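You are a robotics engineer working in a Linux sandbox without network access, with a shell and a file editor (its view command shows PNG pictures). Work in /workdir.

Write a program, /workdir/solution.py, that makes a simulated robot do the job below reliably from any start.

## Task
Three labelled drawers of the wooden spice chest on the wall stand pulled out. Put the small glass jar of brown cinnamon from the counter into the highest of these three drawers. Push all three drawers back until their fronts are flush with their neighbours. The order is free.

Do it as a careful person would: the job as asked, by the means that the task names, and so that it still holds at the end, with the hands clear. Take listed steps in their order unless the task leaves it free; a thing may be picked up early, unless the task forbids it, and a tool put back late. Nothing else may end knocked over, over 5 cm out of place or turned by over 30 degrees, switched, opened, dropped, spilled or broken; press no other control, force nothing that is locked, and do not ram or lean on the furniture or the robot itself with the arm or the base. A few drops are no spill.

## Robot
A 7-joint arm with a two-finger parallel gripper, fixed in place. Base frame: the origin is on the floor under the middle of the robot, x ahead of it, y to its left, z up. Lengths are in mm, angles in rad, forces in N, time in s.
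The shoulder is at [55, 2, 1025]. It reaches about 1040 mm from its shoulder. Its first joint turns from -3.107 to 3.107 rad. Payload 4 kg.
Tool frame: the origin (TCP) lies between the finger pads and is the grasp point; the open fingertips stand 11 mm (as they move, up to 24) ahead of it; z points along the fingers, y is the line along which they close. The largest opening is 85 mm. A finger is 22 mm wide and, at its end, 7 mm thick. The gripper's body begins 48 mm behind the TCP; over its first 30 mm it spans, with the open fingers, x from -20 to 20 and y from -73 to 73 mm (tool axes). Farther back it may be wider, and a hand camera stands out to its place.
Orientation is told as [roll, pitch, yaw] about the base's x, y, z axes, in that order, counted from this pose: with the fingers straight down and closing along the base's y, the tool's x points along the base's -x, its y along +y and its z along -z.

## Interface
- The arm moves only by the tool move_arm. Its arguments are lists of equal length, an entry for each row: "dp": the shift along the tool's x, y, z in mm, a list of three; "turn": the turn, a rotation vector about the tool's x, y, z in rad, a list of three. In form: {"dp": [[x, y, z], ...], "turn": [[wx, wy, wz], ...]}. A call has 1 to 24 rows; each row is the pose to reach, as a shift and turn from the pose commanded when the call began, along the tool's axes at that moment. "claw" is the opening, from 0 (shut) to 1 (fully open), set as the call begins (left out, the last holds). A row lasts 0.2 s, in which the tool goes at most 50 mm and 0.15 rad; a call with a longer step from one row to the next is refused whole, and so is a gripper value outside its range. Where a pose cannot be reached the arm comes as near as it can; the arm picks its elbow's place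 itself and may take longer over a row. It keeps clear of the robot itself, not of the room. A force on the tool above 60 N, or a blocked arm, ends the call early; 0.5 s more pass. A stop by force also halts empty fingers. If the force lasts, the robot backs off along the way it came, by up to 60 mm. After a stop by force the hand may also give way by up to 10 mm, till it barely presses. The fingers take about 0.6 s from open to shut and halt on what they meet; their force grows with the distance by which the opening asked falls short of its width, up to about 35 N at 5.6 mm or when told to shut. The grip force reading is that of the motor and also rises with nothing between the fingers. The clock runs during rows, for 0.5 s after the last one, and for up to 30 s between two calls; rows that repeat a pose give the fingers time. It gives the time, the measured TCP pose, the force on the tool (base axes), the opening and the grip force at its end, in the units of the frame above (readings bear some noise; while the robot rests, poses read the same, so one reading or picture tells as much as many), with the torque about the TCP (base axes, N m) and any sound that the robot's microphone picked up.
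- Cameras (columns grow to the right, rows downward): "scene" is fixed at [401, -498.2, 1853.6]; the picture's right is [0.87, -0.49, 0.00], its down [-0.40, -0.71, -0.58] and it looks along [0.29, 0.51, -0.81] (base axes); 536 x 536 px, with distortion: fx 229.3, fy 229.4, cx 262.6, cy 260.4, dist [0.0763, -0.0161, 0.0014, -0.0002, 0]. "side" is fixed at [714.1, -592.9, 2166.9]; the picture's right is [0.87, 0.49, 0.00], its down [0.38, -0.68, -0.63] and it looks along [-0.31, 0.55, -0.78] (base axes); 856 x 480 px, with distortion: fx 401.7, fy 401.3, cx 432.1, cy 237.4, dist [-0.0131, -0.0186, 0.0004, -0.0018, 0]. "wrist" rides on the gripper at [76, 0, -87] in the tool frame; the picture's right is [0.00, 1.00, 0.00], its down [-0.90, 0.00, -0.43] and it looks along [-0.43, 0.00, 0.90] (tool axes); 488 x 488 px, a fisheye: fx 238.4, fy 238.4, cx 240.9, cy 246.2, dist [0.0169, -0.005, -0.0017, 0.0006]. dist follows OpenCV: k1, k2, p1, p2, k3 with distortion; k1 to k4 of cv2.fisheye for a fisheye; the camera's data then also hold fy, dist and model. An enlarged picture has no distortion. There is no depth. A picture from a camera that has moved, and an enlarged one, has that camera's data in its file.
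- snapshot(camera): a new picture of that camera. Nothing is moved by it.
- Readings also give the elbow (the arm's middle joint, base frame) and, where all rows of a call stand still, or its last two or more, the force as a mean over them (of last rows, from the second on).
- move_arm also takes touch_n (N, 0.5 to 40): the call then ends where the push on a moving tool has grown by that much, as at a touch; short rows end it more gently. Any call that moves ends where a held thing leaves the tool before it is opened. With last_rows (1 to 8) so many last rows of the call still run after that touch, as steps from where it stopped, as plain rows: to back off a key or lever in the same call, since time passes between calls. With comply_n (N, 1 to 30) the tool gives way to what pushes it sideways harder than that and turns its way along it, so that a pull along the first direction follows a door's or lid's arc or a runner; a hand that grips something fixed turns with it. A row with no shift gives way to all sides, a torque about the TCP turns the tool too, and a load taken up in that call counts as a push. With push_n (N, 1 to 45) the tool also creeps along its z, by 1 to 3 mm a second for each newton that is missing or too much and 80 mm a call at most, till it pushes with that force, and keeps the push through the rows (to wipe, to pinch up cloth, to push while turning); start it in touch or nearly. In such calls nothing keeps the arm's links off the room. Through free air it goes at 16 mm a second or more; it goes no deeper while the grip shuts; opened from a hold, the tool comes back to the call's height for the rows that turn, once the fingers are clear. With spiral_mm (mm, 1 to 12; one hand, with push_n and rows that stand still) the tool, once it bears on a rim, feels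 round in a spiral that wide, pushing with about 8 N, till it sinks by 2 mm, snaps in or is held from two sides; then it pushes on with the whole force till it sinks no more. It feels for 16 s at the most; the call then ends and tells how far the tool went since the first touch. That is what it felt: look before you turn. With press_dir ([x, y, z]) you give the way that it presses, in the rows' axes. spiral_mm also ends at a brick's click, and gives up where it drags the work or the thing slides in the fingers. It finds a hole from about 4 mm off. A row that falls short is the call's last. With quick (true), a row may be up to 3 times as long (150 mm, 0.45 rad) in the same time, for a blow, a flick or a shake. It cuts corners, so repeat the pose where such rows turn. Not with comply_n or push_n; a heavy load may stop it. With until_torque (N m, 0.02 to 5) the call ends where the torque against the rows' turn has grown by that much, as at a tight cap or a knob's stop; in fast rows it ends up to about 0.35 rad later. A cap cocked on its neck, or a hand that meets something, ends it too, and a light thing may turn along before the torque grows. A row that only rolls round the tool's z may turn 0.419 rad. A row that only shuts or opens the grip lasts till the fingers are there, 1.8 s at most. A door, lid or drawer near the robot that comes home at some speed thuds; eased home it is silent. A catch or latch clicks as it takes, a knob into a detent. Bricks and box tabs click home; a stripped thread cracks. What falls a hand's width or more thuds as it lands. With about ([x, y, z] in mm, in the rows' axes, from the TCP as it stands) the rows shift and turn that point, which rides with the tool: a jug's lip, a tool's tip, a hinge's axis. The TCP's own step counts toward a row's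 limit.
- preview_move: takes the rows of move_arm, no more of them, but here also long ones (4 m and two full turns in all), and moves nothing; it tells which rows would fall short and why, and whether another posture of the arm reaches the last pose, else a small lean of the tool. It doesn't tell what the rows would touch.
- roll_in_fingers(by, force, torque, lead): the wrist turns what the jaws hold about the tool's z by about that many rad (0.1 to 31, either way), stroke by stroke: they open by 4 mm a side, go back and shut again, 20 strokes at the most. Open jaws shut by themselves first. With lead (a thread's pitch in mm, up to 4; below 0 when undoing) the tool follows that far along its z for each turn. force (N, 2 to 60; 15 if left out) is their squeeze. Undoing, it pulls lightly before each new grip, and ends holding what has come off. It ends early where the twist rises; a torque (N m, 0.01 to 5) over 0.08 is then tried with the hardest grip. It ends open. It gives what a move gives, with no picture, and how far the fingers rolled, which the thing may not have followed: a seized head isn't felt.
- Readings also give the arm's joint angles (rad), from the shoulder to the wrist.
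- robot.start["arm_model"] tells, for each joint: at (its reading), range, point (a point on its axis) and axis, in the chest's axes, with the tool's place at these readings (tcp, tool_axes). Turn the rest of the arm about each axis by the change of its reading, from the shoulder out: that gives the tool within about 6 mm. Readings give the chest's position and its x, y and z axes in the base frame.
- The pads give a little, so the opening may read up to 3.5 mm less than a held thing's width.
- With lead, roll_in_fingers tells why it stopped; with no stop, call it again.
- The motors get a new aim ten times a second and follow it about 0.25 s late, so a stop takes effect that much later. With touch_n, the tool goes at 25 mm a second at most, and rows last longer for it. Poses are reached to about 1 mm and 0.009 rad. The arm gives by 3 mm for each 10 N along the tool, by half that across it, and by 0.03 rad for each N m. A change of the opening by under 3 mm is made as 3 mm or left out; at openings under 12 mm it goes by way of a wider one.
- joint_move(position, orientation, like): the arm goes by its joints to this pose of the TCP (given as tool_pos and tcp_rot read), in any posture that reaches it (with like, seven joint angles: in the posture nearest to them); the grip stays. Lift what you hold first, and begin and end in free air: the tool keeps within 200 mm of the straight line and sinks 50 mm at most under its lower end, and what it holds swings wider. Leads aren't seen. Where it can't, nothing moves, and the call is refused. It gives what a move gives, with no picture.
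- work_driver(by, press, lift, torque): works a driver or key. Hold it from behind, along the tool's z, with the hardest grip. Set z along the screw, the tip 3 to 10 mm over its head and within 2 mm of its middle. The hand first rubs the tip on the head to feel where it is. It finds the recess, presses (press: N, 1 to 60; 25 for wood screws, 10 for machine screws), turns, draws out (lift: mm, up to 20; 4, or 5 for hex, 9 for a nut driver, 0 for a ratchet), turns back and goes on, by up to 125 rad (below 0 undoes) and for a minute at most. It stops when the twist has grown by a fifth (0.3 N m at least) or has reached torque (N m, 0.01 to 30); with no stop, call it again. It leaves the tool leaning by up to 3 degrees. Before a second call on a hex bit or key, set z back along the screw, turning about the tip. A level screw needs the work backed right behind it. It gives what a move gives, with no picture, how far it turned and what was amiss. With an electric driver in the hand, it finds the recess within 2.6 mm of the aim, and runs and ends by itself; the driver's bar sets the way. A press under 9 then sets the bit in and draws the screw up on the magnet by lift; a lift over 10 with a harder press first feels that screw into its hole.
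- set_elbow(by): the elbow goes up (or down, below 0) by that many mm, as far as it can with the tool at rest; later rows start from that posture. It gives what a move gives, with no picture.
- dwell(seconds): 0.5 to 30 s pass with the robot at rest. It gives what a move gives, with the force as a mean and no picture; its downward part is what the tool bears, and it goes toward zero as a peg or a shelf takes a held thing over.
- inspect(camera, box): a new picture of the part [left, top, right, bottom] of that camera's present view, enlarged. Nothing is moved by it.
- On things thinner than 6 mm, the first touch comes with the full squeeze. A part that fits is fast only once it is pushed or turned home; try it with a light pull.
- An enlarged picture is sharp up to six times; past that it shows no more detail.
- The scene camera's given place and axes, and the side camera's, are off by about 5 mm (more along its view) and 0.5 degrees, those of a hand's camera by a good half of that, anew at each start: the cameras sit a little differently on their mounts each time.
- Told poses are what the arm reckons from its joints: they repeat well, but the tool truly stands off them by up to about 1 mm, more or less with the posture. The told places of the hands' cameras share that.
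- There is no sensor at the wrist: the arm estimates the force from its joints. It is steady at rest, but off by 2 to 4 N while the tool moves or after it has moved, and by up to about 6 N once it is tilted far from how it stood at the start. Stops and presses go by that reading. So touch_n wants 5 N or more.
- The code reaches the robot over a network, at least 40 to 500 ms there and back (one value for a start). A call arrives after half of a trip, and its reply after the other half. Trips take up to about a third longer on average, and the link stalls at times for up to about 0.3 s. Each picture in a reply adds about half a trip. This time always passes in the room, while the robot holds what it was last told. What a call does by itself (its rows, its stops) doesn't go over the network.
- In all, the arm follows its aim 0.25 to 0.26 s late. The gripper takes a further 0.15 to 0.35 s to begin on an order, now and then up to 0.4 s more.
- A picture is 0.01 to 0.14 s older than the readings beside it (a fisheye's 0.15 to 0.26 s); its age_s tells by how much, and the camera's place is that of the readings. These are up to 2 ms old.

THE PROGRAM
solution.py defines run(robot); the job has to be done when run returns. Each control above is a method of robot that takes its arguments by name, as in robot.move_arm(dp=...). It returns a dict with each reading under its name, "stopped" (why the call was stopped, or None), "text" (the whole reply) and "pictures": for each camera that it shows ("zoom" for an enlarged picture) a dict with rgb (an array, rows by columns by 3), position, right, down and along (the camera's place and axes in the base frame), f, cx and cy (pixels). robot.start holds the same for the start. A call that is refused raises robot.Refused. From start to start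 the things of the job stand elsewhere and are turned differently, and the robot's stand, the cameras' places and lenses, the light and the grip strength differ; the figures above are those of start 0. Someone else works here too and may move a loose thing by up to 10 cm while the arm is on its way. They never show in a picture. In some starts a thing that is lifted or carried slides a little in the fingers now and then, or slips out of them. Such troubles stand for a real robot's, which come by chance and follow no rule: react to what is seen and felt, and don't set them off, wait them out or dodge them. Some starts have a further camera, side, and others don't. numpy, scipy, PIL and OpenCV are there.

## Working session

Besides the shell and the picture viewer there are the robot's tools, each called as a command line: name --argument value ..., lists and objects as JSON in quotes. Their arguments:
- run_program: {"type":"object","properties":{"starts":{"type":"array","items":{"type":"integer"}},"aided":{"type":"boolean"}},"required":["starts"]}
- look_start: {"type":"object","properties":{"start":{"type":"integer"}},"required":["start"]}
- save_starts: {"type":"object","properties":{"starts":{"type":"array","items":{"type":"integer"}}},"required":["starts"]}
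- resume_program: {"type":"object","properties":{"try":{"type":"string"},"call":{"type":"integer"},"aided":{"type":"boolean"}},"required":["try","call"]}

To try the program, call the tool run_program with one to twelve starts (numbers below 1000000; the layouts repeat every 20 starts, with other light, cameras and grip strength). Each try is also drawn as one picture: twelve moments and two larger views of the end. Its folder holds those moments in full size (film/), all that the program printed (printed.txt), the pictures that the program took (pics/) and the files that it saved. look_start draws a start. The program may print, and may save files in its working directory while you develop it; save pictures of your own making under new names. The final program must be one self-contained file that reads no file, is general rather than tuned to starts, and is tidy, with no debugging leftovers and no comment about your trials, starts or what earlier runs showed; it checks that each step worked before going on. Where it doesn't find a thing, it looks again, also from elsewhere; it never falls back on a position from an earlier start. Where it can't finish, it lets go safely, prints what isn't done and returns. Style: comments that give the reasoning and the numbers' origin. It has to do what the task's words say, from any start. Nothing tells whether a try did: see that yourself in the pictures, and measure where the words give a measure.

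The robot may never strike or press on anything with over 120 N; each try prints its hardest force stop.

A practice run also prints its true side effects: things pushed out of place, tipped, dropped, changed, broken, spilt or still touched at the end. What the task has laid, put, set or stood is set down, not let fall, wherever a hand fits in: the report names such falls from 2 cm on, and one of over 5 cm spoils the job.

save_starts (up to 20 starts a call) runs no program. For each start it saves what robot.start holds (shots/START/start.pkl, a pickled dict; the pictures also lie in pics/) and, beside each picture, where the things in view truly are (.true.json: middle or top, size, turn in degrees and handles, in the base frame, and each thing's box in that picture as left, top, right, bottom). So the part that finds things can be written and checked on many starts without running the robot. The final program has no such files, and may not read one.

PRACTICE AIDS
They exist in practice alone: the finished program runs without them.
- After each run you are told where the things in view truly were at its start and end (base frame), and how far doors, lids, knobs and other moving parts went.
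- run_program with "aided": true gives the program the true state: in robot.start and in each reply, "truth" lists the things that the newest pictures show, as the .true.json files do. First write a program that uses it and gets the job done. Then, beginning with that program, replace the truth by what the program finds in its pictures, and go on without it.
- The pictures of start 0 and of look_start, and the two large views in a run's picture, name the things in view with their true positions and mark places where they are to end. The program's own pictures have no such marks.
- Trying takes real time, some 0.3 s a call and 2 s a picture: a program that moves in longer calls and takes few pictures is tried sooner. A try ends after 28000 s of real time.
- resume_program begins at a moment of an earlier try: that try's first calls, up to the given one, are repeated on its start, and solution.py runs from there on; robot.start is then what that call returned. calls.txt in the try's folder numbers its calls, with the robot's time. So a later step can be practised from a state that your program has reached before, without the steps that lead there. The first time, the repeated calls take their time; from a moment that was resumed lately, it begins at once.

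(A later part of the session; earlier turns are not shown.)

View /workdir/dev/scenes0.png

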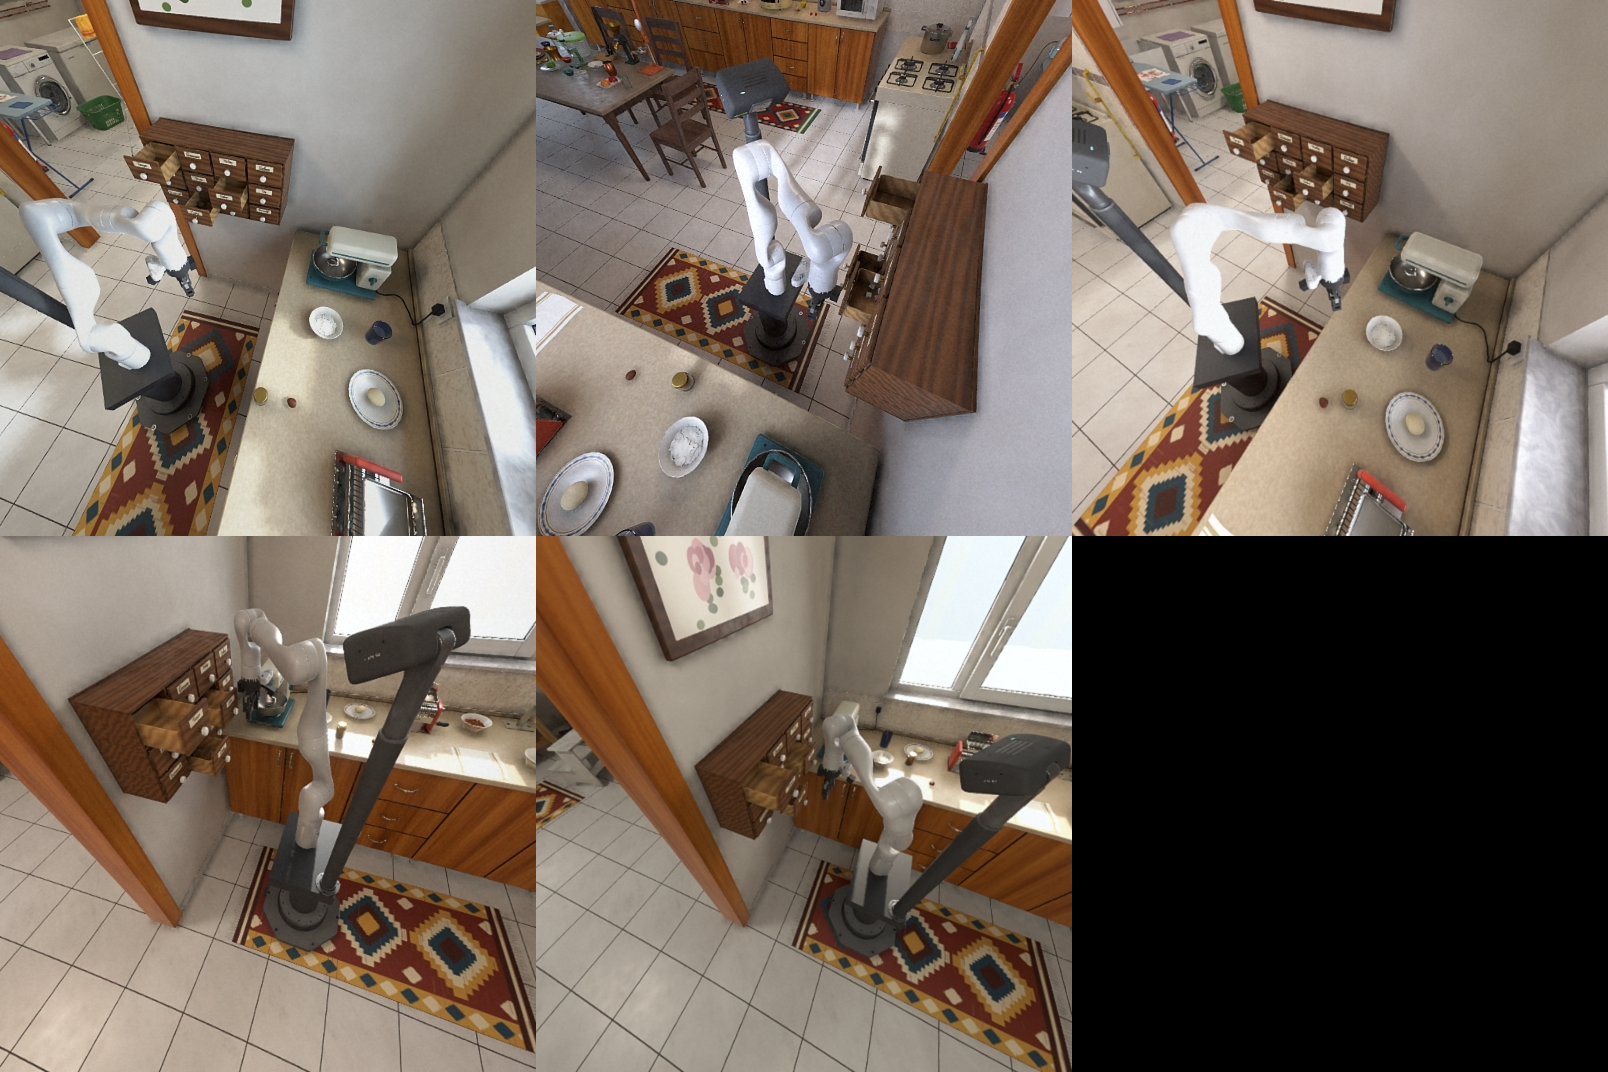

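View /workdir/dev/scenes1.png

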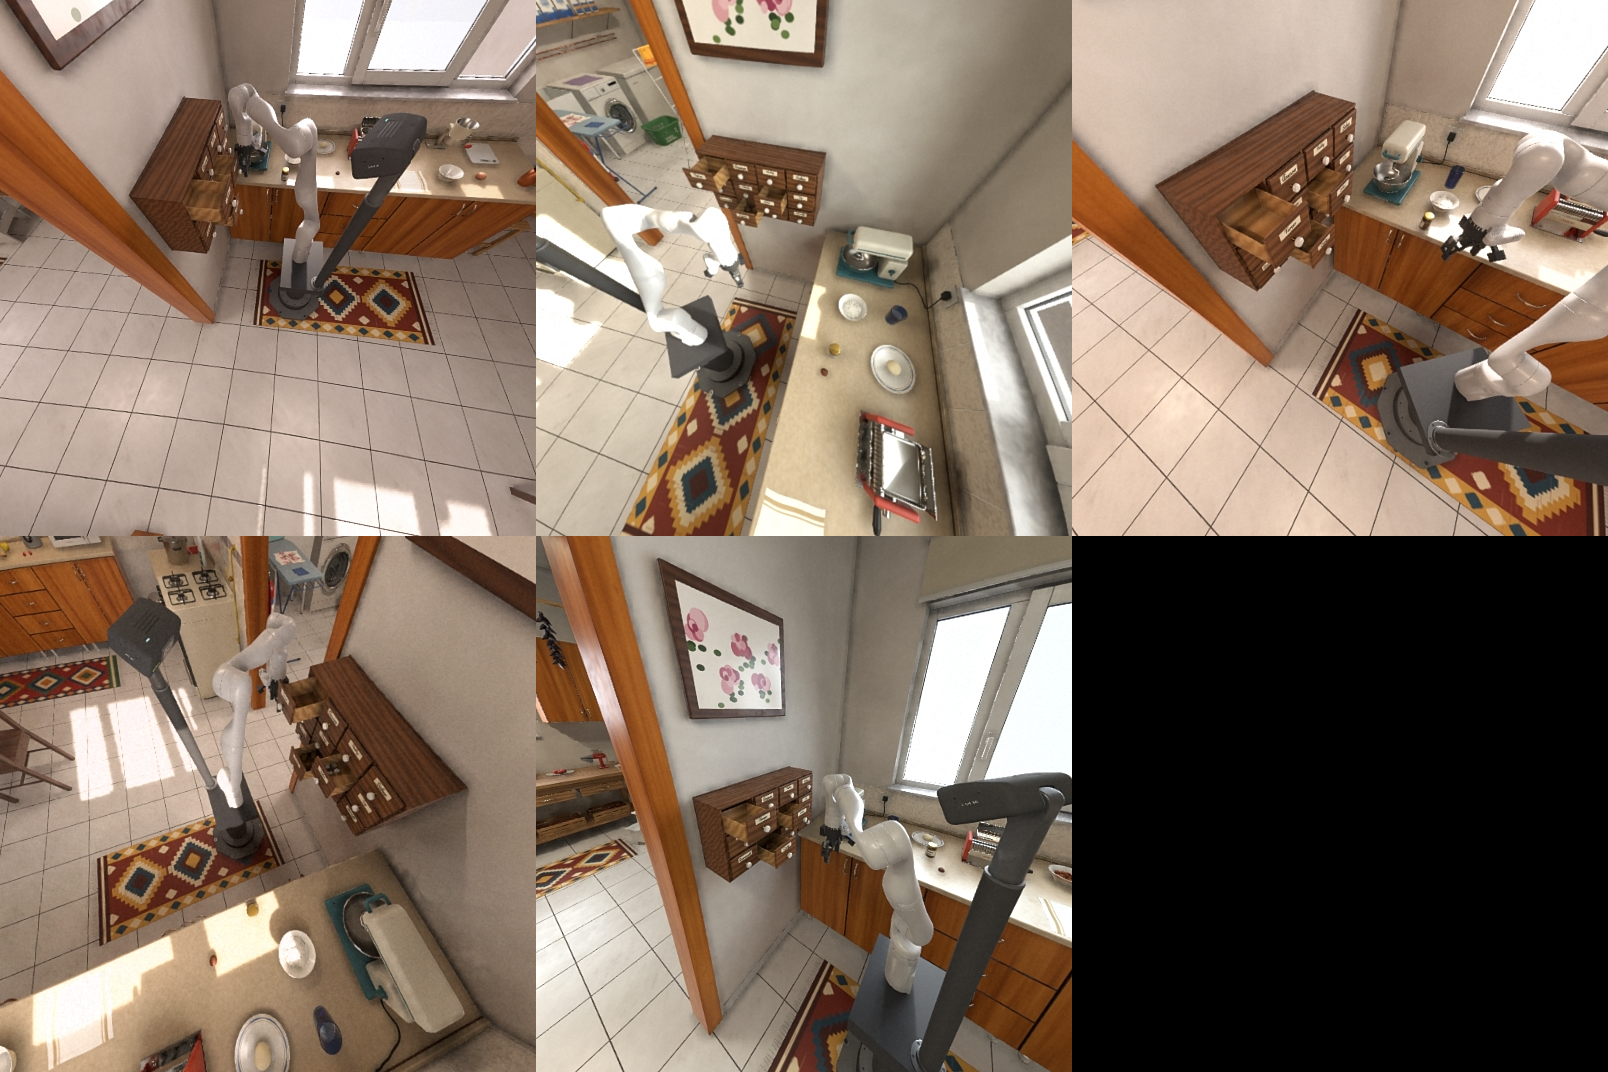

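View /workdir/dev/scenes2.png

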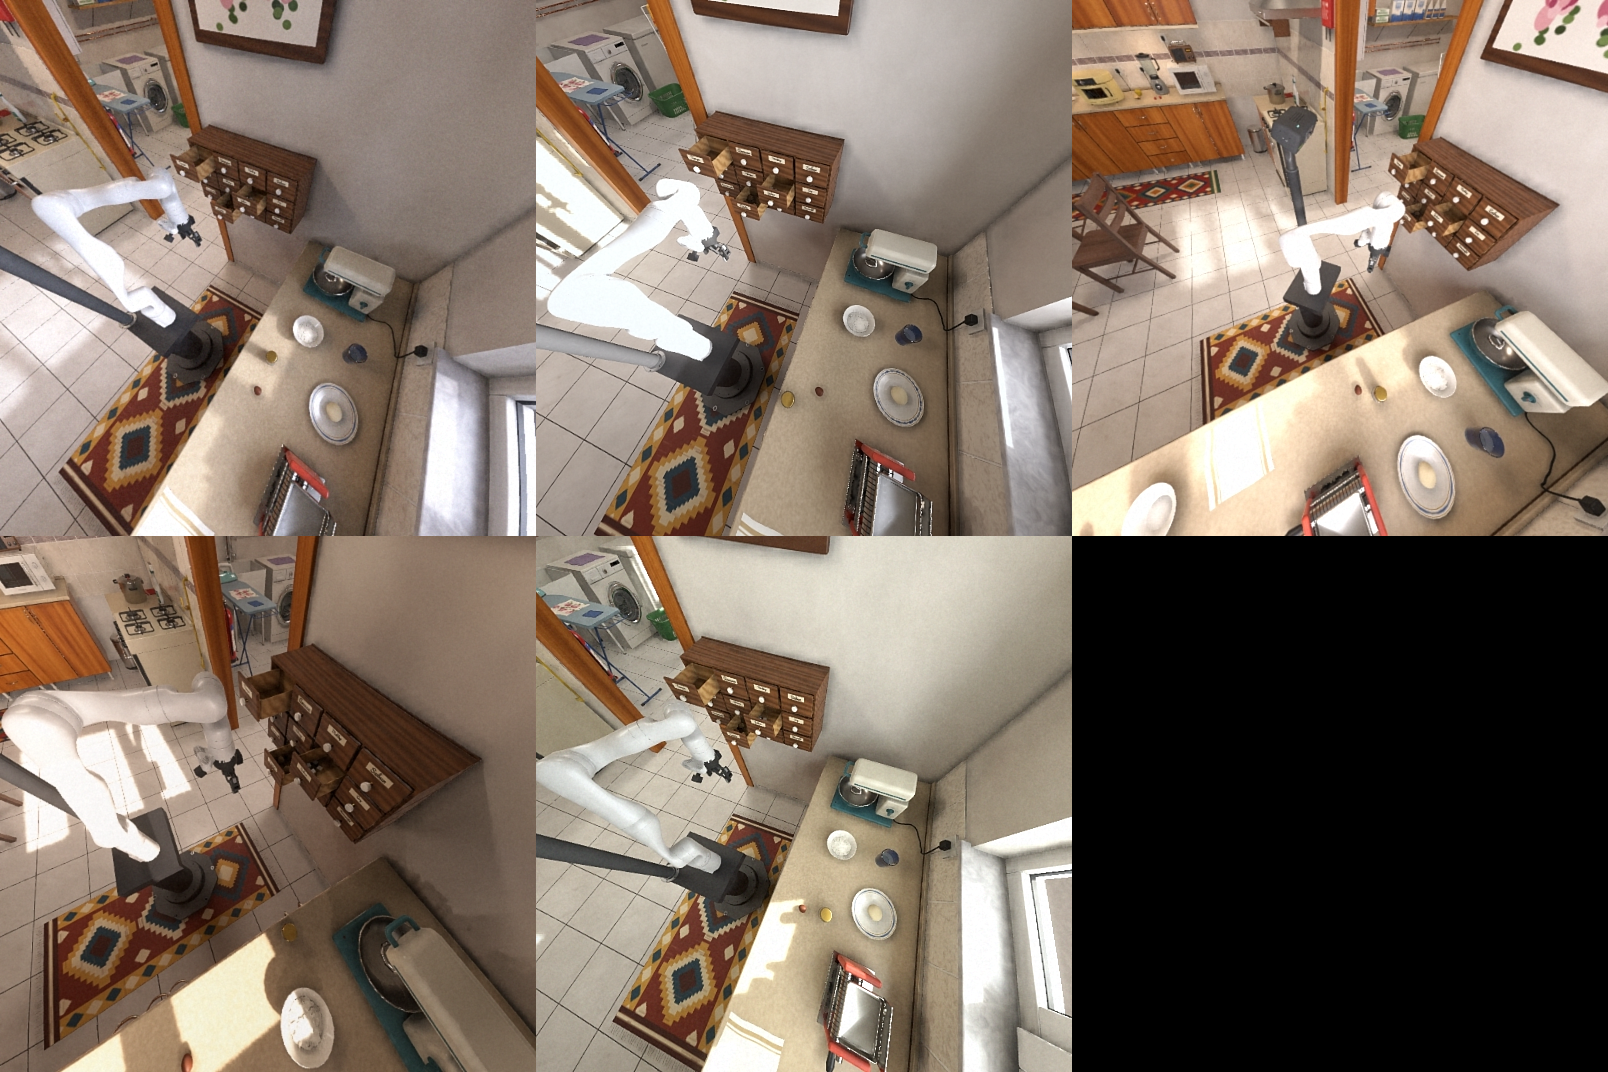

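View /workdir/dev/scenes3.png

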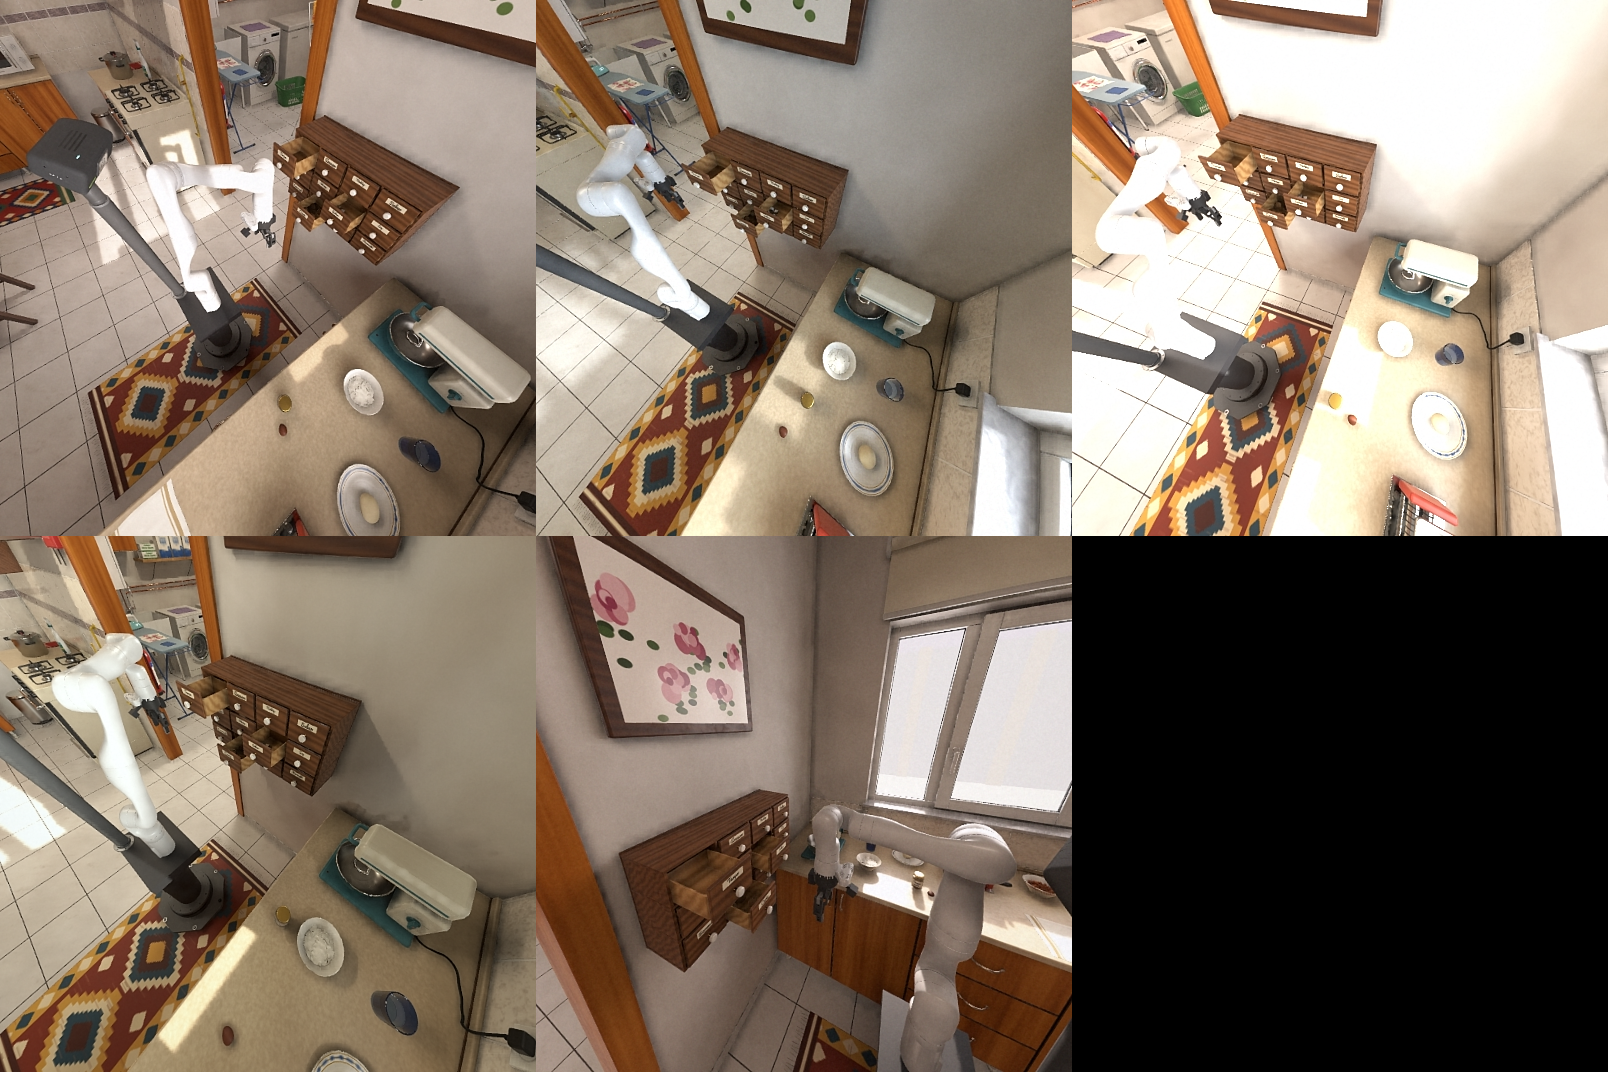

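```bash
cd /workdir; cat > solution.py <<'EOF'
import pickle, numpy as np
def run(robot):
    out=[]
    for cam in ['scene','side']:
        t=robot.snapshot(camera=cam)
        print(t['text']); print(t.keys())
        print(t['truth'] if 'truth' in t else None)
    for cam,box in [('scene',[110,105,310,240]),('scene',[115,125,205,215]),('side',[480,110,580,210]),('scene',[235,370,290,425]),('wrist',[0,200,90,290])]:
        r=robot.inspect(camera=cam,box=box)
        print(r['text'])
        print({k:(v if k!='rgb' else v.shape) for k,v in r['pictures']['zoom'].items()})
        out.append(r)
    r=robot.preview_move(dp=[[0,0,-200],[0,400,-200],[0,1400,-200]],turn=[[0,0,0]]*3)
    print(r)
    r=robot.move_arm(dp=[[0,0,-40]],turn=[[0,0,0]])
    print({k:v for k,v in r.items() if k!='pictures'}, list(r['pictures']))
    pickle.dump(out,open('z.pkl','wb'))
EOF
```

```text
(no output)
```

run_program --starts '[0]' --aided true

```text
start 0: the program ran to its end; ended at 2 s after 9 calls; force stops 0; side effects: none; picture: runs/002_start0/film.png
truly, at the start (base frame, mm): cinnamon jar middle [449.0, -414.0, 909.0], turned 128.0 degrees; cinnamon drawer middle [450.0, 485.0, 1290.0], slid to 120.0 (shut 0.0, open 125.0); sugar drawer middle [690.0, 301.0, 1182.0], slid to 80.0 (shut 0.0, open 125.0); walnut drawer middle [570.0, 393.0, 1074.0], slid to 100.0 (shut 0.0, open 125.0); walnut middle [584.0, 386.0, 1062.0], turned -43.0 degrees
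truly, at the end (base frame, mm): cinnamon jar middle [449.0, -414.0, 909.0], turned 128.0 degrees; cinnamon drawer middle [450.0, 485.0, 1290.0], slid to 120.0 (shut 0.0, open 125.0); sugar drawer middle [690.0, 301.0, 1182.0], slid to 80.0 (shut 0.0, open 125.0); walnut drawer middle [570.0, 393.0, 1074.0], slid to 100.0 (shut 0.0, open 125.0)
truly, parts that move: cinnamon drawer slides from 0 (shut) to 125 (open) mm: 120 at the start, 120 to 120 on the way, 120 at the end; sugar drawer slides from 0 (shut) to 125 (open) mm: 80 at the start, 80 to 80 on the way, 80 at the end; walnut drawer slides from 0 (shut) to 125 (open) mm: 100 at the start, 100 to 100 on the way, 100 at the end
me': 'cinnamon jar', 'centre': [449.0, -414.0, 909.0], 'size': [50.0, 48.0, 84.0], 'yaw': 128.0, 'tilt': 0, 'foot_top_z': [867.0, 951.0]}, {'name': 'cinnamon drawer', 'centre': [450.0, 485.0, 1290.0], 'handles': [[394.0, 429.0, 1296.0]], 'moves': 'slides', 'axis': [-0.71, -0.71, 0.0], 'now': 120.0, 'shut_open': [0.0, 125.0]}, {'name': 'sugar drawer', 'centre': [690.0, 301.0, 1182.0], 'handles': [[634.0, 245.0, 1188.0]], 'moves': 'slides', 'axis': [-0.71, -0.71, 0.0], 'now': 80.0, 'shut_open': [0.0, 125.0]}, {'name': 'walnut drawer', 'centre': [570.0, 393.0, 1074.0], 'handles': [[514.0, 337.0, 1080.0]], 'moves': 'slides', 'axis': [-0.71, -0.71, 0.0], 'now': 100.0, 'shut_open': [0.0, 125.0]}, {'name': 'walnut', 'centre': [584.0, 386.0, 1062.0], 'size': [38.0, 32.0, 31.0], 'yaw': -43.0, 'tilt': 0, 'foot_top_z': [1047.0, 1078.0]}], 'pictures': {}}
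{'stopped': None, 'text': "time: 1.8\ntool_pos: [373.3, -3.3, 1169.6]\ntcp_rot: [-0.002, -0.002, 0.0]\ncontact_force: [1.5, 0.3, -1.5]\nmoment: [-0.06, 0.24, 0.18]\ngrip_width: 85.3\nfinger_force: 0.1\njoint angles: [-2.016, -0.496, -1.203, 1.438, -0.482, 1.859, -2.431]\nelbow: [139.8, 189.0, 1392.3]\njoints allow a turn about the tool's z of: [0.873, -5.934]\nchest position: [0.0, 0.2, 1024.9]\nchest axes: [[1.0, 0.0, 0.0], [0.0, 1.0, 0.0], [0.0, 0.0, 1.0]]", 'time': 1.8, 'tool_pos': [373.3, -3.3, 1169.6], 'tcp_rot': [-0.002, -0.002, 0.0], 'contact_force': [1.5, 0.3, -1.5], 'moment': [-0.06, 0.24, 0.18], 'grip_width': 85.3, 'finger_force': 0.1, 'joint angles': [-2.016, -0.496, -1.203, 1.438, -0.482, 1.859, -2.431], 'elbow': [139.8, 189.0, 1392.3], "joints allow a turn about the tool's z of": [0.873, -5.934], 'chest position': [0.0, 0.2, 1024.9], 'chest axes': [[1.0, 0.0, 0.0], [0.0, 1.0, 0.0], [0.0, 0.0, 1.0]], 'truth': [{'name': 'cinnamon jar', 'centre': [449.0, -414.0, 909.0], 'size': [50.0, 48.0, 84.0], 'yaw': 128.0, 'tilt': 0, 'foot_top_z': [867.0, 951.0]}, {'name': 'cinnamon drawer', 'centre': [450.0, 485.0, 1290.0], 'handles': [[394.0, 429.0, 1296.0]], 'moves': 'slides', 'axis': [-0.71, -0.71, 0.0], 'now': 120.0, 'shut_open': [0.0, 125.0]}, {'name': 'sugar drawer', 'centre': [690.0, 301.0, 1182.0], 'handles': [[634.0, 245.0, 1188.0]], 'moves': 'slides', 'axis': [-0.71, -0.71, 0.0], 'now': 80.0, 'shut_open': [0.0, 125.0]}, {'name': 'walnut drawer', 'centre': [570.0, 393.0, 1074.0], 'handles': [[514.0, 337.0, 1080.0]], 'moves': 'slides', 'axis': [-0.71, -0.71, 0.0], 'now': 100.0, 'shut_open': [0.0, 125.0]}]} []
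```

```bash
cd /workdir; ls -R runs/002_start0 | head -60; cut -c1-700 runs/002_start0/printed.txt | grep -v "cinnamon jar'" ; cat runs/002_start0/calls.txt | cut -c1-200; grep -a "preview\|short" runs/002_start0/printed.txt | cut -c1-900; python3 -c "
import pickle
from PIL import Image
import glob
o=pickle.load(open(glob.glob('runs/002_start0/**/z.pkl',recursive=True)[0],'rb'))
ims=[Image.fromarray(r['pictures']['zoom']['rgb']) for r in o]
print([i.size for i in ims])
W=Image.new('RGB',(1700,1100))
x=y=0
for i in ims:
    if x+i.size[0]>1700: x=0;y+=550
    W.paste(i,(x,y)); x+=i.size[0]
W.save('dev/a.png')
"
```

```text
runs/002_start0:
calls.txt
film
film.png
pics
printed.txt
solution.py
z.pkl

runs/002_start0/film:
00_0s.png
01_0s.png
02_0s.png
03_0s.png
04_0s.png
05_0s.png
06_0s.png
07_0s.png
08_0s.png
09_2s.png
10_2s.png
11_2s.png

runs/002_start0/pics:
000_scene.json
000_scene.png
000_side.json
000_side.png
000_wrist.json
000_wrist.png
001_scene.json
001_scene.png
002_side.json
002_side.png
003_zoom.json
003_zoom.png
004_zoom.json
004_zoom.png
005_zoom.json
005_zoom.png
006_zoom.json
006_zoom.png
007_zoom.json
007_zoom.png
taken
dict_keys(['stopped', 'text', 'taken', 'truth', 'pictures'])
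taken
dict_keys(['stopped', 'text', 'taken', 'truth', 'pictures'])
2.74 times; it has an f, cx and cy of its own
{'position': array([ 401. , -498.2, 1853.6]), 'right': array([ 0.8705, -0.4922,  0.    ]), 'down': array([-0.3993, -0.7062, -0.5847]), 'along': array([ 0.2878,  0.509 , -0.8113]), 'f': 628.9, 'cx': 406.4, 'cy': 502.1, 'age_s': 0.025, 'rgb': (536, 536, 3)}
6.10 times; it has an f, cx and cy of its own
{'position': array([ 401. , -498.2, 1853.6]), 'right': array([ 0.8705, -0.4922,  0.    ]), 'down': array([-0.3993, -0.7062, -0.5847]), 'along': array([ 0.2878,  0.509 , -0.8113]), 'f': 1399.6, 'cx': 876.7, 'cy': 805.7, 'age_s': 0.045, 'rgb': (536, 536, 3)}
4.75 times; it has an f, cx and cy of its own
{'position': array([ 714.1, -592.9, 2166.9]), 'right': array([0.8732, 0.4873, 0.    ]), 'down': array([ 0.378 , -0.6775, -0.631 ]), 'along': array([-0.3075,  0.551 , -0.7758]), 'f': 1908.9, 'cx': -39.8, 'cy': 609.6, 'age_s': 0.029, 'rgb': (479, 856, 3)}
9.92 times; it has an f, cx and cy of its own
{'position': array([ 401. , -498.2, 1853.6]), 'right': array([ 0.8705, -0.4922,  0.    ]), 'down': array([-0.3993, -0.7062, -0.5847]), 'along': array([ 0.2878,  0.509 , -0.8113]), 'f': 2274.3, 'cx': 268.7, 'cy': -1052.7, 'age_s': 0.042, 'rgb': (536, 536, 3)}
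2.37 times; it has an f, cx and cy of its own
{'position': array([ 297.1,   -4.2, 1215.4]), 'right': array([-4.0e-04,  1.0e+00, -2.1e-03]), 'down': array([0.9022, 0.0014, 0.4314]), 'along': array([ 0.4314, -0.0017, -0.9022]), 'f': 565.3, 'cx': 899.6, 'cy': 248.6, 'age_s': 0.195, 'rgb': (488, 488, 3)}
{'stopped': None, 'text': "time: 1.8\ntool_pos: [373.3, -3.3, 1169.6]\ntcp_rot: [-0.002, -0.002, 0.0]\ncontact_force: [1.5, 0.3, -1.5]\nmoment: [-0.06, 0.24, 0.18]\ngrip_width: 85.3\nfinger_force: 0.1\njoint angles: [-2.016, -0.496, -1.203, 1.438, -0.482, 1.859, -2.431]\nelbow: [139.8, 189.0, 1392.3]\njoints allow a turn about the tool's z of: [0.873, -5.934]\nchest position: [0.0, 0.2, 1024.9]\nchest axes: [[1.0, 0.0, 0.0], [0.0, 1.0, 0.0], [0.0, 0.0, 1.0]]", 'time': 1.8, 'tool_pos': [373.3, -3.3, 1169.6], 'tcp_rot': [-0.002, -0.002, 0.0], 'contact_force': [1.5, 0.3, -1.5], 'moment': [-0.06, 0.24, 0.18], 'grip_width': 85.3, 'finger_force': 0.1, 'joint angles': [-2.016, -0.496, -1.203, 1.438
1 0.2 s snapshot
2 0.4 s snapshot
3 0.5 s inspect
4 0.6 s inspect
5 0.7 s inspect
6 0.8 s inspect
7 0.9 s inspect
8 1.0 s preview_move
9 1.8 s move_arm
{'stopped': None, 'text': 'would fall short: row 1, 2, 3 (row 1: joint 6 at its end (1 is at the shoulder); short by 55.0 mm and 0.0 rad; no clear posture reaches the last pose from here)', 'would fall short': 'row 1, 2, 3 (row 1: joint 6 at its end (1 is at the shoulder); short by 55.0 mm and 0.0 rad; no clear posture reaches the last pose from here)', 'truth': [{'name': 'cinnamon jar', 'centre': [449.0, -414.0, 909.0], 'size': [50.0, 48.0, 84.0], 'yaw': 128.0, 'tilt': 0, 'foot_top_z': [867.0, 951.0]}, {'name': 'cinnamon drawer', 'centre': [450.0, 485.0, 1290.0], 'handles': [[394.0, 429.0, 1296.0]], 'moves': 'slides', 'axis': [-0.71, -0.71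, 0.0], 'now': 120.0, 'shut_open': [0.0, 125.0]}, {'name': 'sugar drawer', 'centre': [690.0, 301.0, 1182.0], 'handles': [[634.0, 245.0, 1188.0]], 'moves': 'slides', 'axis': [-0.71, -0.71, 0.0], 'now': 80.0, 'shut_open': [0.0, 125.0]}, {'name': 'walnut 
[(536, 536), (536, 536), (856, 479), (536, 536), (488, 488)]
```

View /workdir/dev/a.png

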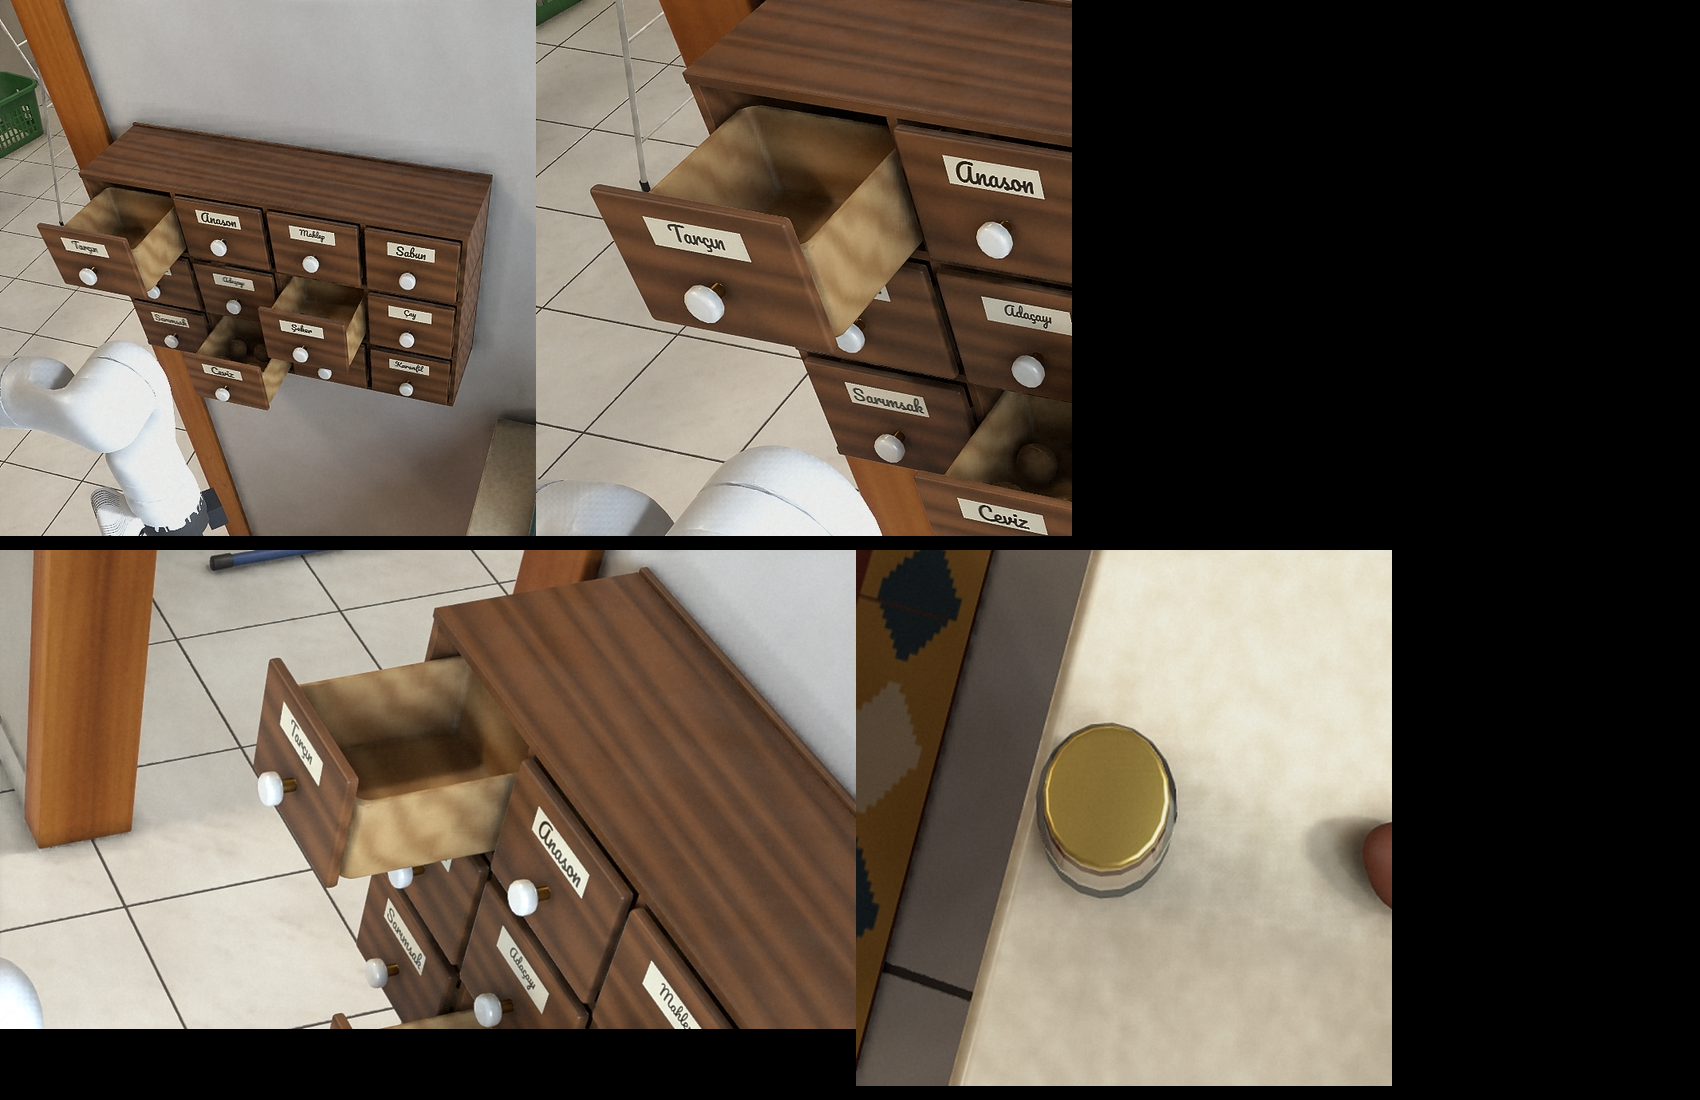

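```bash
cd /workdir; cat > dev/util.py <<'EOF'
import pickle, json, glob, numpy as np, cv2
from PIL import Image
from scipy.spatial.transform import Rotation as Rot
def load_start(i):
    s=pickle.load(open(f'/workdir/shots/{i}/start.pkl','rb'))
    seen={}
    for c in s['pictures']:
        for o in json.load(open(f'/workdir/shots/{i}/pics/000_{c}.true.json'))['things']:
            seen.setdefault(o['name'],o)
    return s,seen
def axes(p): return np.array([p['right'],p['down'],p['along']],float)
def proj(p,X):
    X=np.asarray(X,float); c=(X-p['position'])@axes(p).T
    fy=p.get('fy',p['f']); m=p.get('model')
    if m=='fisheye':
        r=np.hypot(c[...,0],c[...,1]); t=np.arctan2(r,c[...,2]); k=p['dist']
        td=t*(1+k[0]*t**2+k[1]*t**4+k[2]*t**6+k[3]*t**8); s=td/np.maximum(r,1e-9); x=c[...,0]*s;y=c[...,1]*s
    else:
        x=c[...,0]/c[...,2];y=c[...,1]/c[...,2]
        if m=='radial':
            k1,k2,p1,p2,k3=p['dist']; r2=x*x+y*y; g=1+k1*r2+k2*r2**2+k3*r2**3
            x,y=x*g+2*p1*x*y+p2*(r2+2*x*x), y*g+p1*(r2+2*y*y)+2*p2*x*y
    return np.stack([p['f']*x+p['cx'],fy*y+p['cy']],-1)
def chest_frame(seen):
    d=seen['cinnamon drawer']; a=np.array(d['axis'],float); a/=np.linalg.norm(a)
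    inn=-a; left=np.cross([0,0,1],inn)
    R=np.stack([inn,left,[0,0,1]],1)
    o=np.array(d['handles'][0])+inn*d['now']   # shut top-left knob
    return R,o
def sheet(ims,cols,name):
    w=max(i.shape[1] for i in ims);h=max(i.shape[0] for i in ims)
    rows=(len(ims)+cols-1)//cols
    W=np.zeros((rows*h,cols*w,3),np.uint8)
    for k,i in enumerate(ims):
        if i.ndim==2: i=np.stack([i]*3,-1)
        W[(k//cols)*h:(k//cols)*h+i.shape[0],(k%cols)*w:(k%cols)*w+i.shape[1]]=i
    Image.fromarray(W).save(name)
EOF
cat > dev/m1.py <<'EOF'
from util import *
from scipy.optimize import least_squares
o=pickle.load(open('../runs/002_start0/z.pkl','rb'))
s,seen=load_start(0); R,org=chest_frame(seen)
A=o[1]['pictures']['zoom'];B=o[2]['pictures']['zoom'];C=o[0]['pictures']['zoom']
# knobs (col,row,out): pixel
def K(c,r,out): return org+R@np.array([-out,-150*c,-108*r])
ka={(0,0,120):(704-536,304),(1,0,0):(994-536,241),(1,1,0):(1027-536,372),(0,2,0):(889-536,449)}
kc={(0,0,120):(88,276),(1,0,0):(219,248),(2,0,0):(311,264),(3,0,0):(407,282),(3,1,0):(406,340),(3,2,0):(405,390),(2,1,80):(300,355),(1,2,100):(222,394),(0,2,0):(171,341),(1,1,0):(233,307)}
kb={(0,0,120):(269,789-550),(1,0,0):(521,898-550),(0,2,0):(375,973-550),(1,1,0):(486,1010-550)}
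def adj(p,x):
    q=dict(p); M=Rot.from_rotvec(x[:3]/1000).as_matrix()
    for k in ['right','down','along']: q[k]=M@p[k]
    q['position']=p['position']+x[3:]; return q
def cal(l):
    def f(x): return np.concatenate([(proj(adj(p,x),K(*k))-u) for p,ks in l for k,u in ks.items()]+[x[:3]/9,x[3:]/5])
    r=least_squares(f,np.zeros(6)); print(r.x.round(1),r.fun.round(1)); return r.x
xa=cal([(A,ka),(C,kc)]); xb=cal([(B,kb)])
A=adj(A,xa);B=adj(B,xb);C=adj(C,xa)
def tri(a,b):
    r=least_squares(lambda X:np.r_[proj(A,X)-(a[0]-536,a[1]),proj(B,X)-(b[0],b[1]-550)],org)
    return (R.T@(r.x-org)).round(1), r.fun.round(1)
print('front TL',tri((592,187),(271,661)))
print('front TR',tri((789,222),(352,783)))
print('front BR',tri((836,351),(329,886)))
print('top FL',tri((684,70),(434,608)))
print('anason TL',tri((895,127),(526,762)))
print('side top front',tri((806,243),(359,802)))
print('back left top corner',tri((748,108),(463,657)))
def onplane(p,u,ax,val):
    def X(v):
        l=list(v); l.insert(ax,val); return np.array(l)
    r=least_squares(lambda v:proj(p,org+R@X(v))-u,[0,0]); return X(r.x).round(1)
for n,u in dict(topFR=(467,229),topFL=(80,172),botFR=(452,406)).items(): print(n,[onplane(C,u,0,v) for v in (20,30,40)])
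for n,u in dict(topBR=(492,176),topBL=(135,124)).items(): print(n,[onplane(C,u,2,v) for v in (80,90)])
EOF
cd dev; python3 m1.py
```

```text
[-3.9 -8.9  2.4 -0.7  0.  -1.1] [ 0.1 -0.1  0.1 -0.4  0.5 -0.2 -0.2 -0.4  0.   0.6 -0.7  0.2 -0.8  0.6
 -0.3 -0.3  0.   0.4  0.4 -0.3 -0.1  0.  -0.   0.7 -0.   0.6  0.3  0.1
 -0.4 -1.   0.3 -0.1  0.  -0.2]
[ 1.8  0.5 -0.9  0.8 -0.8  2.9] [-0.2 -0.3  0.  -0.1 -0.2  0.1  0.3  0.3  0.2  0.1 -0.1  0.2 -0.2  0.6]
front TL (array([-101. ,   64.8,   59.4]), array([ 1.1,  0.6, -0.6, -1.6]))
front TR (array([-98. , -72.2,  57.8]), array([ 0.2,  0.1, -0.1, -0.3]))
front BR (array([-97.4, -69.4, -37.4]), array([-0.9, -0.7,  0.3,  1.2]))
top FL (array([25.2, 73.8, 72. ]), array([ 0.3,  0.2, -0.2, -0.4]))
anason TL (array([ 22.8, -81.9,  57.1]), array([ 1.2,  0.8, -0.5, -1.6]))
side top front (array([-88.7, -70.7,  37.8]), array([-0.3, -0.2,  0.1,  0.4]))
back left top corner (array([45. , 51.7, 40. ]), array([-1.4, -0.9,  0.7,  1.9]))
topFR [array([  20. , -528.2,   84.1]), array([  30. , -526.6,   78.1]), array([  40. , -524.9,   72.1])]
topFL [array([20. , 67.7, 74.7]), array([30. , 76.9, 68.7]), array([40. , 86.1, 62.6])]
botFR [array([  20. , -531.1, -252.6]), array([  30. , -529.4, -262.8]), array([  40. , -527.8, -273. ])]
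topBR [array([ 177.3, -532.3,   80. ]), array([ 157.4, -535. ,   90. ])]
topBL [array([173.9,  61.5,  80. ]), array([154. ,  46.3,  90. ])]
```

```bash
cd /workdir; cat > dev/k1.py <<'EOF'
from util import *
np.set_printoptions(precision=4,suppress=True,linewidth=150)
def fk(m,q):
    R=np.eye(3);t=np.zeros(3);P=[];A=[]
    for i in range(7):
        p=np.array(m['point'][i]);a=np.array(m['axis'][i]);a/=np.linalg.norm(a)
        P.append(R@p+t);A.append(R@a)
        M=Rot.from_rotvec(a*(q[i]-m['at'][i])).as_matrix()
        t=t+R@(p-M@p);R=R@M
    return np.array(P),np.array(A),R@m['tcp']+t,R@np.array(m['tool_axes']).T
for i in (0,1,7):
    m=load_start(i)[0]['arm_model']
    P,A,t,R=fk(m,np.zeros(7)); print(np.c_[P,A]);print(t);print(R)
m=load_start(0)[0]['arm_model']
for i in range(20):
    s=load_start(i)[0]
    P,A,t,R=fk(m,s['joint angles']); print(i,(t+s['chest position']-s['tool_pos']).round(1),(P[3]+s['chest position']-s['elbow']).round(1),s['chest position'],s['pictures']['wrist']['cx'],s['pictures']['wrist']['f'])
EOF
cd dev; python3 k1.py
```

```text
[[  60.        0.     -128.4       0.        0.        1.    ]
 [  60.0188   -5.3712    0.        0.        1.        0.    ]
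 [  60.0308  -11.769   210.3728    0.       -0.       -1.    ]
 [  59.9786   -5.3654  420.7749    0.        1.        0.    ]
 [  59.9938    0.9884  629.3048    0.        0.       -1.    ]
 [  59.9843    1.1317  735.2021    0.0001    1.        0.    ]
 [  59.9347    1.3385  902.7023    0.0001    0.       -1.    ]]
[  59.9066    1.3069 1044.7023]
[[-1.     -0.     -0.0001]
 [ 0.     -1.     -0.    ]
 [-0.0001 -0.      1.    ]]
[[  60.        0.     -128.4       0.        0.        1.    ]
 [  59.9662   -5.3711   -0.        0.0001    1.        0.    ]
 [  59.9695  -11.748   210.4009    0.       -0.       -1.    ]
 [  59.9875   -5.3686  420.8036   -0.        1.       -0.    ]
 [  60.041     0.9945  629.1742    0.       -0.       -1.    ]
 [  60.0293    1.18    735.1747   -0.0001    1.        0.    ]
 [  60.0824    1.2957  902.6748   -0.0001   -0.       -1.    ]]
[  60.1249    1.2669 1044.6748]
[[-1.      0.      0.0001]
 [-0.     -1.      0.    ]
 [ 0.0001  0.      1.    ]]
[[  60.        0.     -128.4       0.        0.        1.    ]
 [  59.9785   -5.3235    0.       -0.        1.        0.    ]
 [  59.9807  -11.7796  210.3212   -0.       -0.0001   -1.    ]
 [  59.9779   -5.4057  420.7723   -0.        1.       -0.    ]
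 [  59.979     1.0082  629.2133   -0.       -0.0001   -1.    ]
 [  60.0467    1.2277  735.117     0.        1.       -0.0002]
 [  60.0101    1.475   902.517    -0.0001   -0.0002   -1.    ]]
[  60.034     1.5938 1044.6179]
[[-1.     -0.0001  0.0001]
 [ 0.0001 -1.      0.0002]
 [ 0.0001  0.0002  1.    ]]
0 [ 0.5 -0.   0.2] [ 0.   0.4 -0.5] [0.0, 0.2, 1024.9] 240.9 238.4
1 [-0.2 -0.2 -0.1] [ 0.3  0.5 -0.7] [0.2, -0.1, 1024.7] 240.9 238.4
2 [-0.2 -0.8 -0.4] [ 0.2 -0.7 -0.3] [-0.2, -0.2, 1024.9] 240.9 238.4
3 [ 0.3  0.3 -0.6] [-0.3 -0.2  0.3] [-0.2, -0.1, 1024.8] 240.9 238.4
4 [-0.1 -0.3  0.3] [-0.4 -0.5  0.1] [-0.1, 0.0, 1024.7] 240.9 238.4
5 [ 0.2 -0.  -0.5] [ 0.7 -0.2  0.2] [-0.0, -0.1, 1024.9] 240.9 238.4
6 [ 0.2  0.2 -0.2] [ 0.1 -0.   0.1] [-0.1, -0.0, 1024.8] 240.9 238.4
7 [ 0.1 -0.1  0.3] [-0.6  0.3  0.1] [-0.1, 0.0, 1024.8] 240.9 238.4
8 [-0.   0.5 -0.3] [-0.2  0.6 -0.5] [-0.1, 0.0, 1024.8] 240.9 238.4
9 [ 0.4 -0.1  0.2] [-0.5  0.   0. ] [0.0, -0.1, 1024.8] 240.9 238.4
10 [-0.3 -0.2  0.1] [0.2 0.8 0.3] [-0.1, 0.2, 1024.9] 240.9 238.4
11 [ 0.1 -0.3  0.4] [-0.5  0.2 -0.5] [-0.2, -0.1, 1024.7] 240.9 238.4
12 [ 0.2 -0.2  0.3] [-0.  -0.9 -0.5] [0.0, -0.1, 1024.8] 240.9 238.4
13 [-0.3 -0.4 -0.2] [ 0.4  0.1 -0.3] [-0.3, 0.1, 1024.8] 240.9 238.4
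14 [ 0.4 -0.2  0.1] [ 0.1 -0.4 -0.4] [0.1, -0.0, 1024.6] 240.9 238.4
15 [-0.1  0.3 -0.3] [-0.2  0.4 -0.3] [0.0, 0.2, 1024.6] 240.9 238.4
16 [-0.3  0.3  0. ] [-0.6  0.1  0.4] [-0.1, 0.0, 1024.7] 240.9 238.4
17 [ 0.1 -0.4 -0.3] [-0.1  0.  -0.5] [0.0, -0.2, 1024.6] 240.9 238.4
18 [ 0.3 -0.1 -0.4] [-0.2 -0.2  0.1] [-0.0, -0.0, 1024.7] 240.9 238.4
19 [-0.2 -0.4 -0.3] [-0.  -0.4 -0.6] [0.0, 0.0, 1024.6] 240.9 238.4
```

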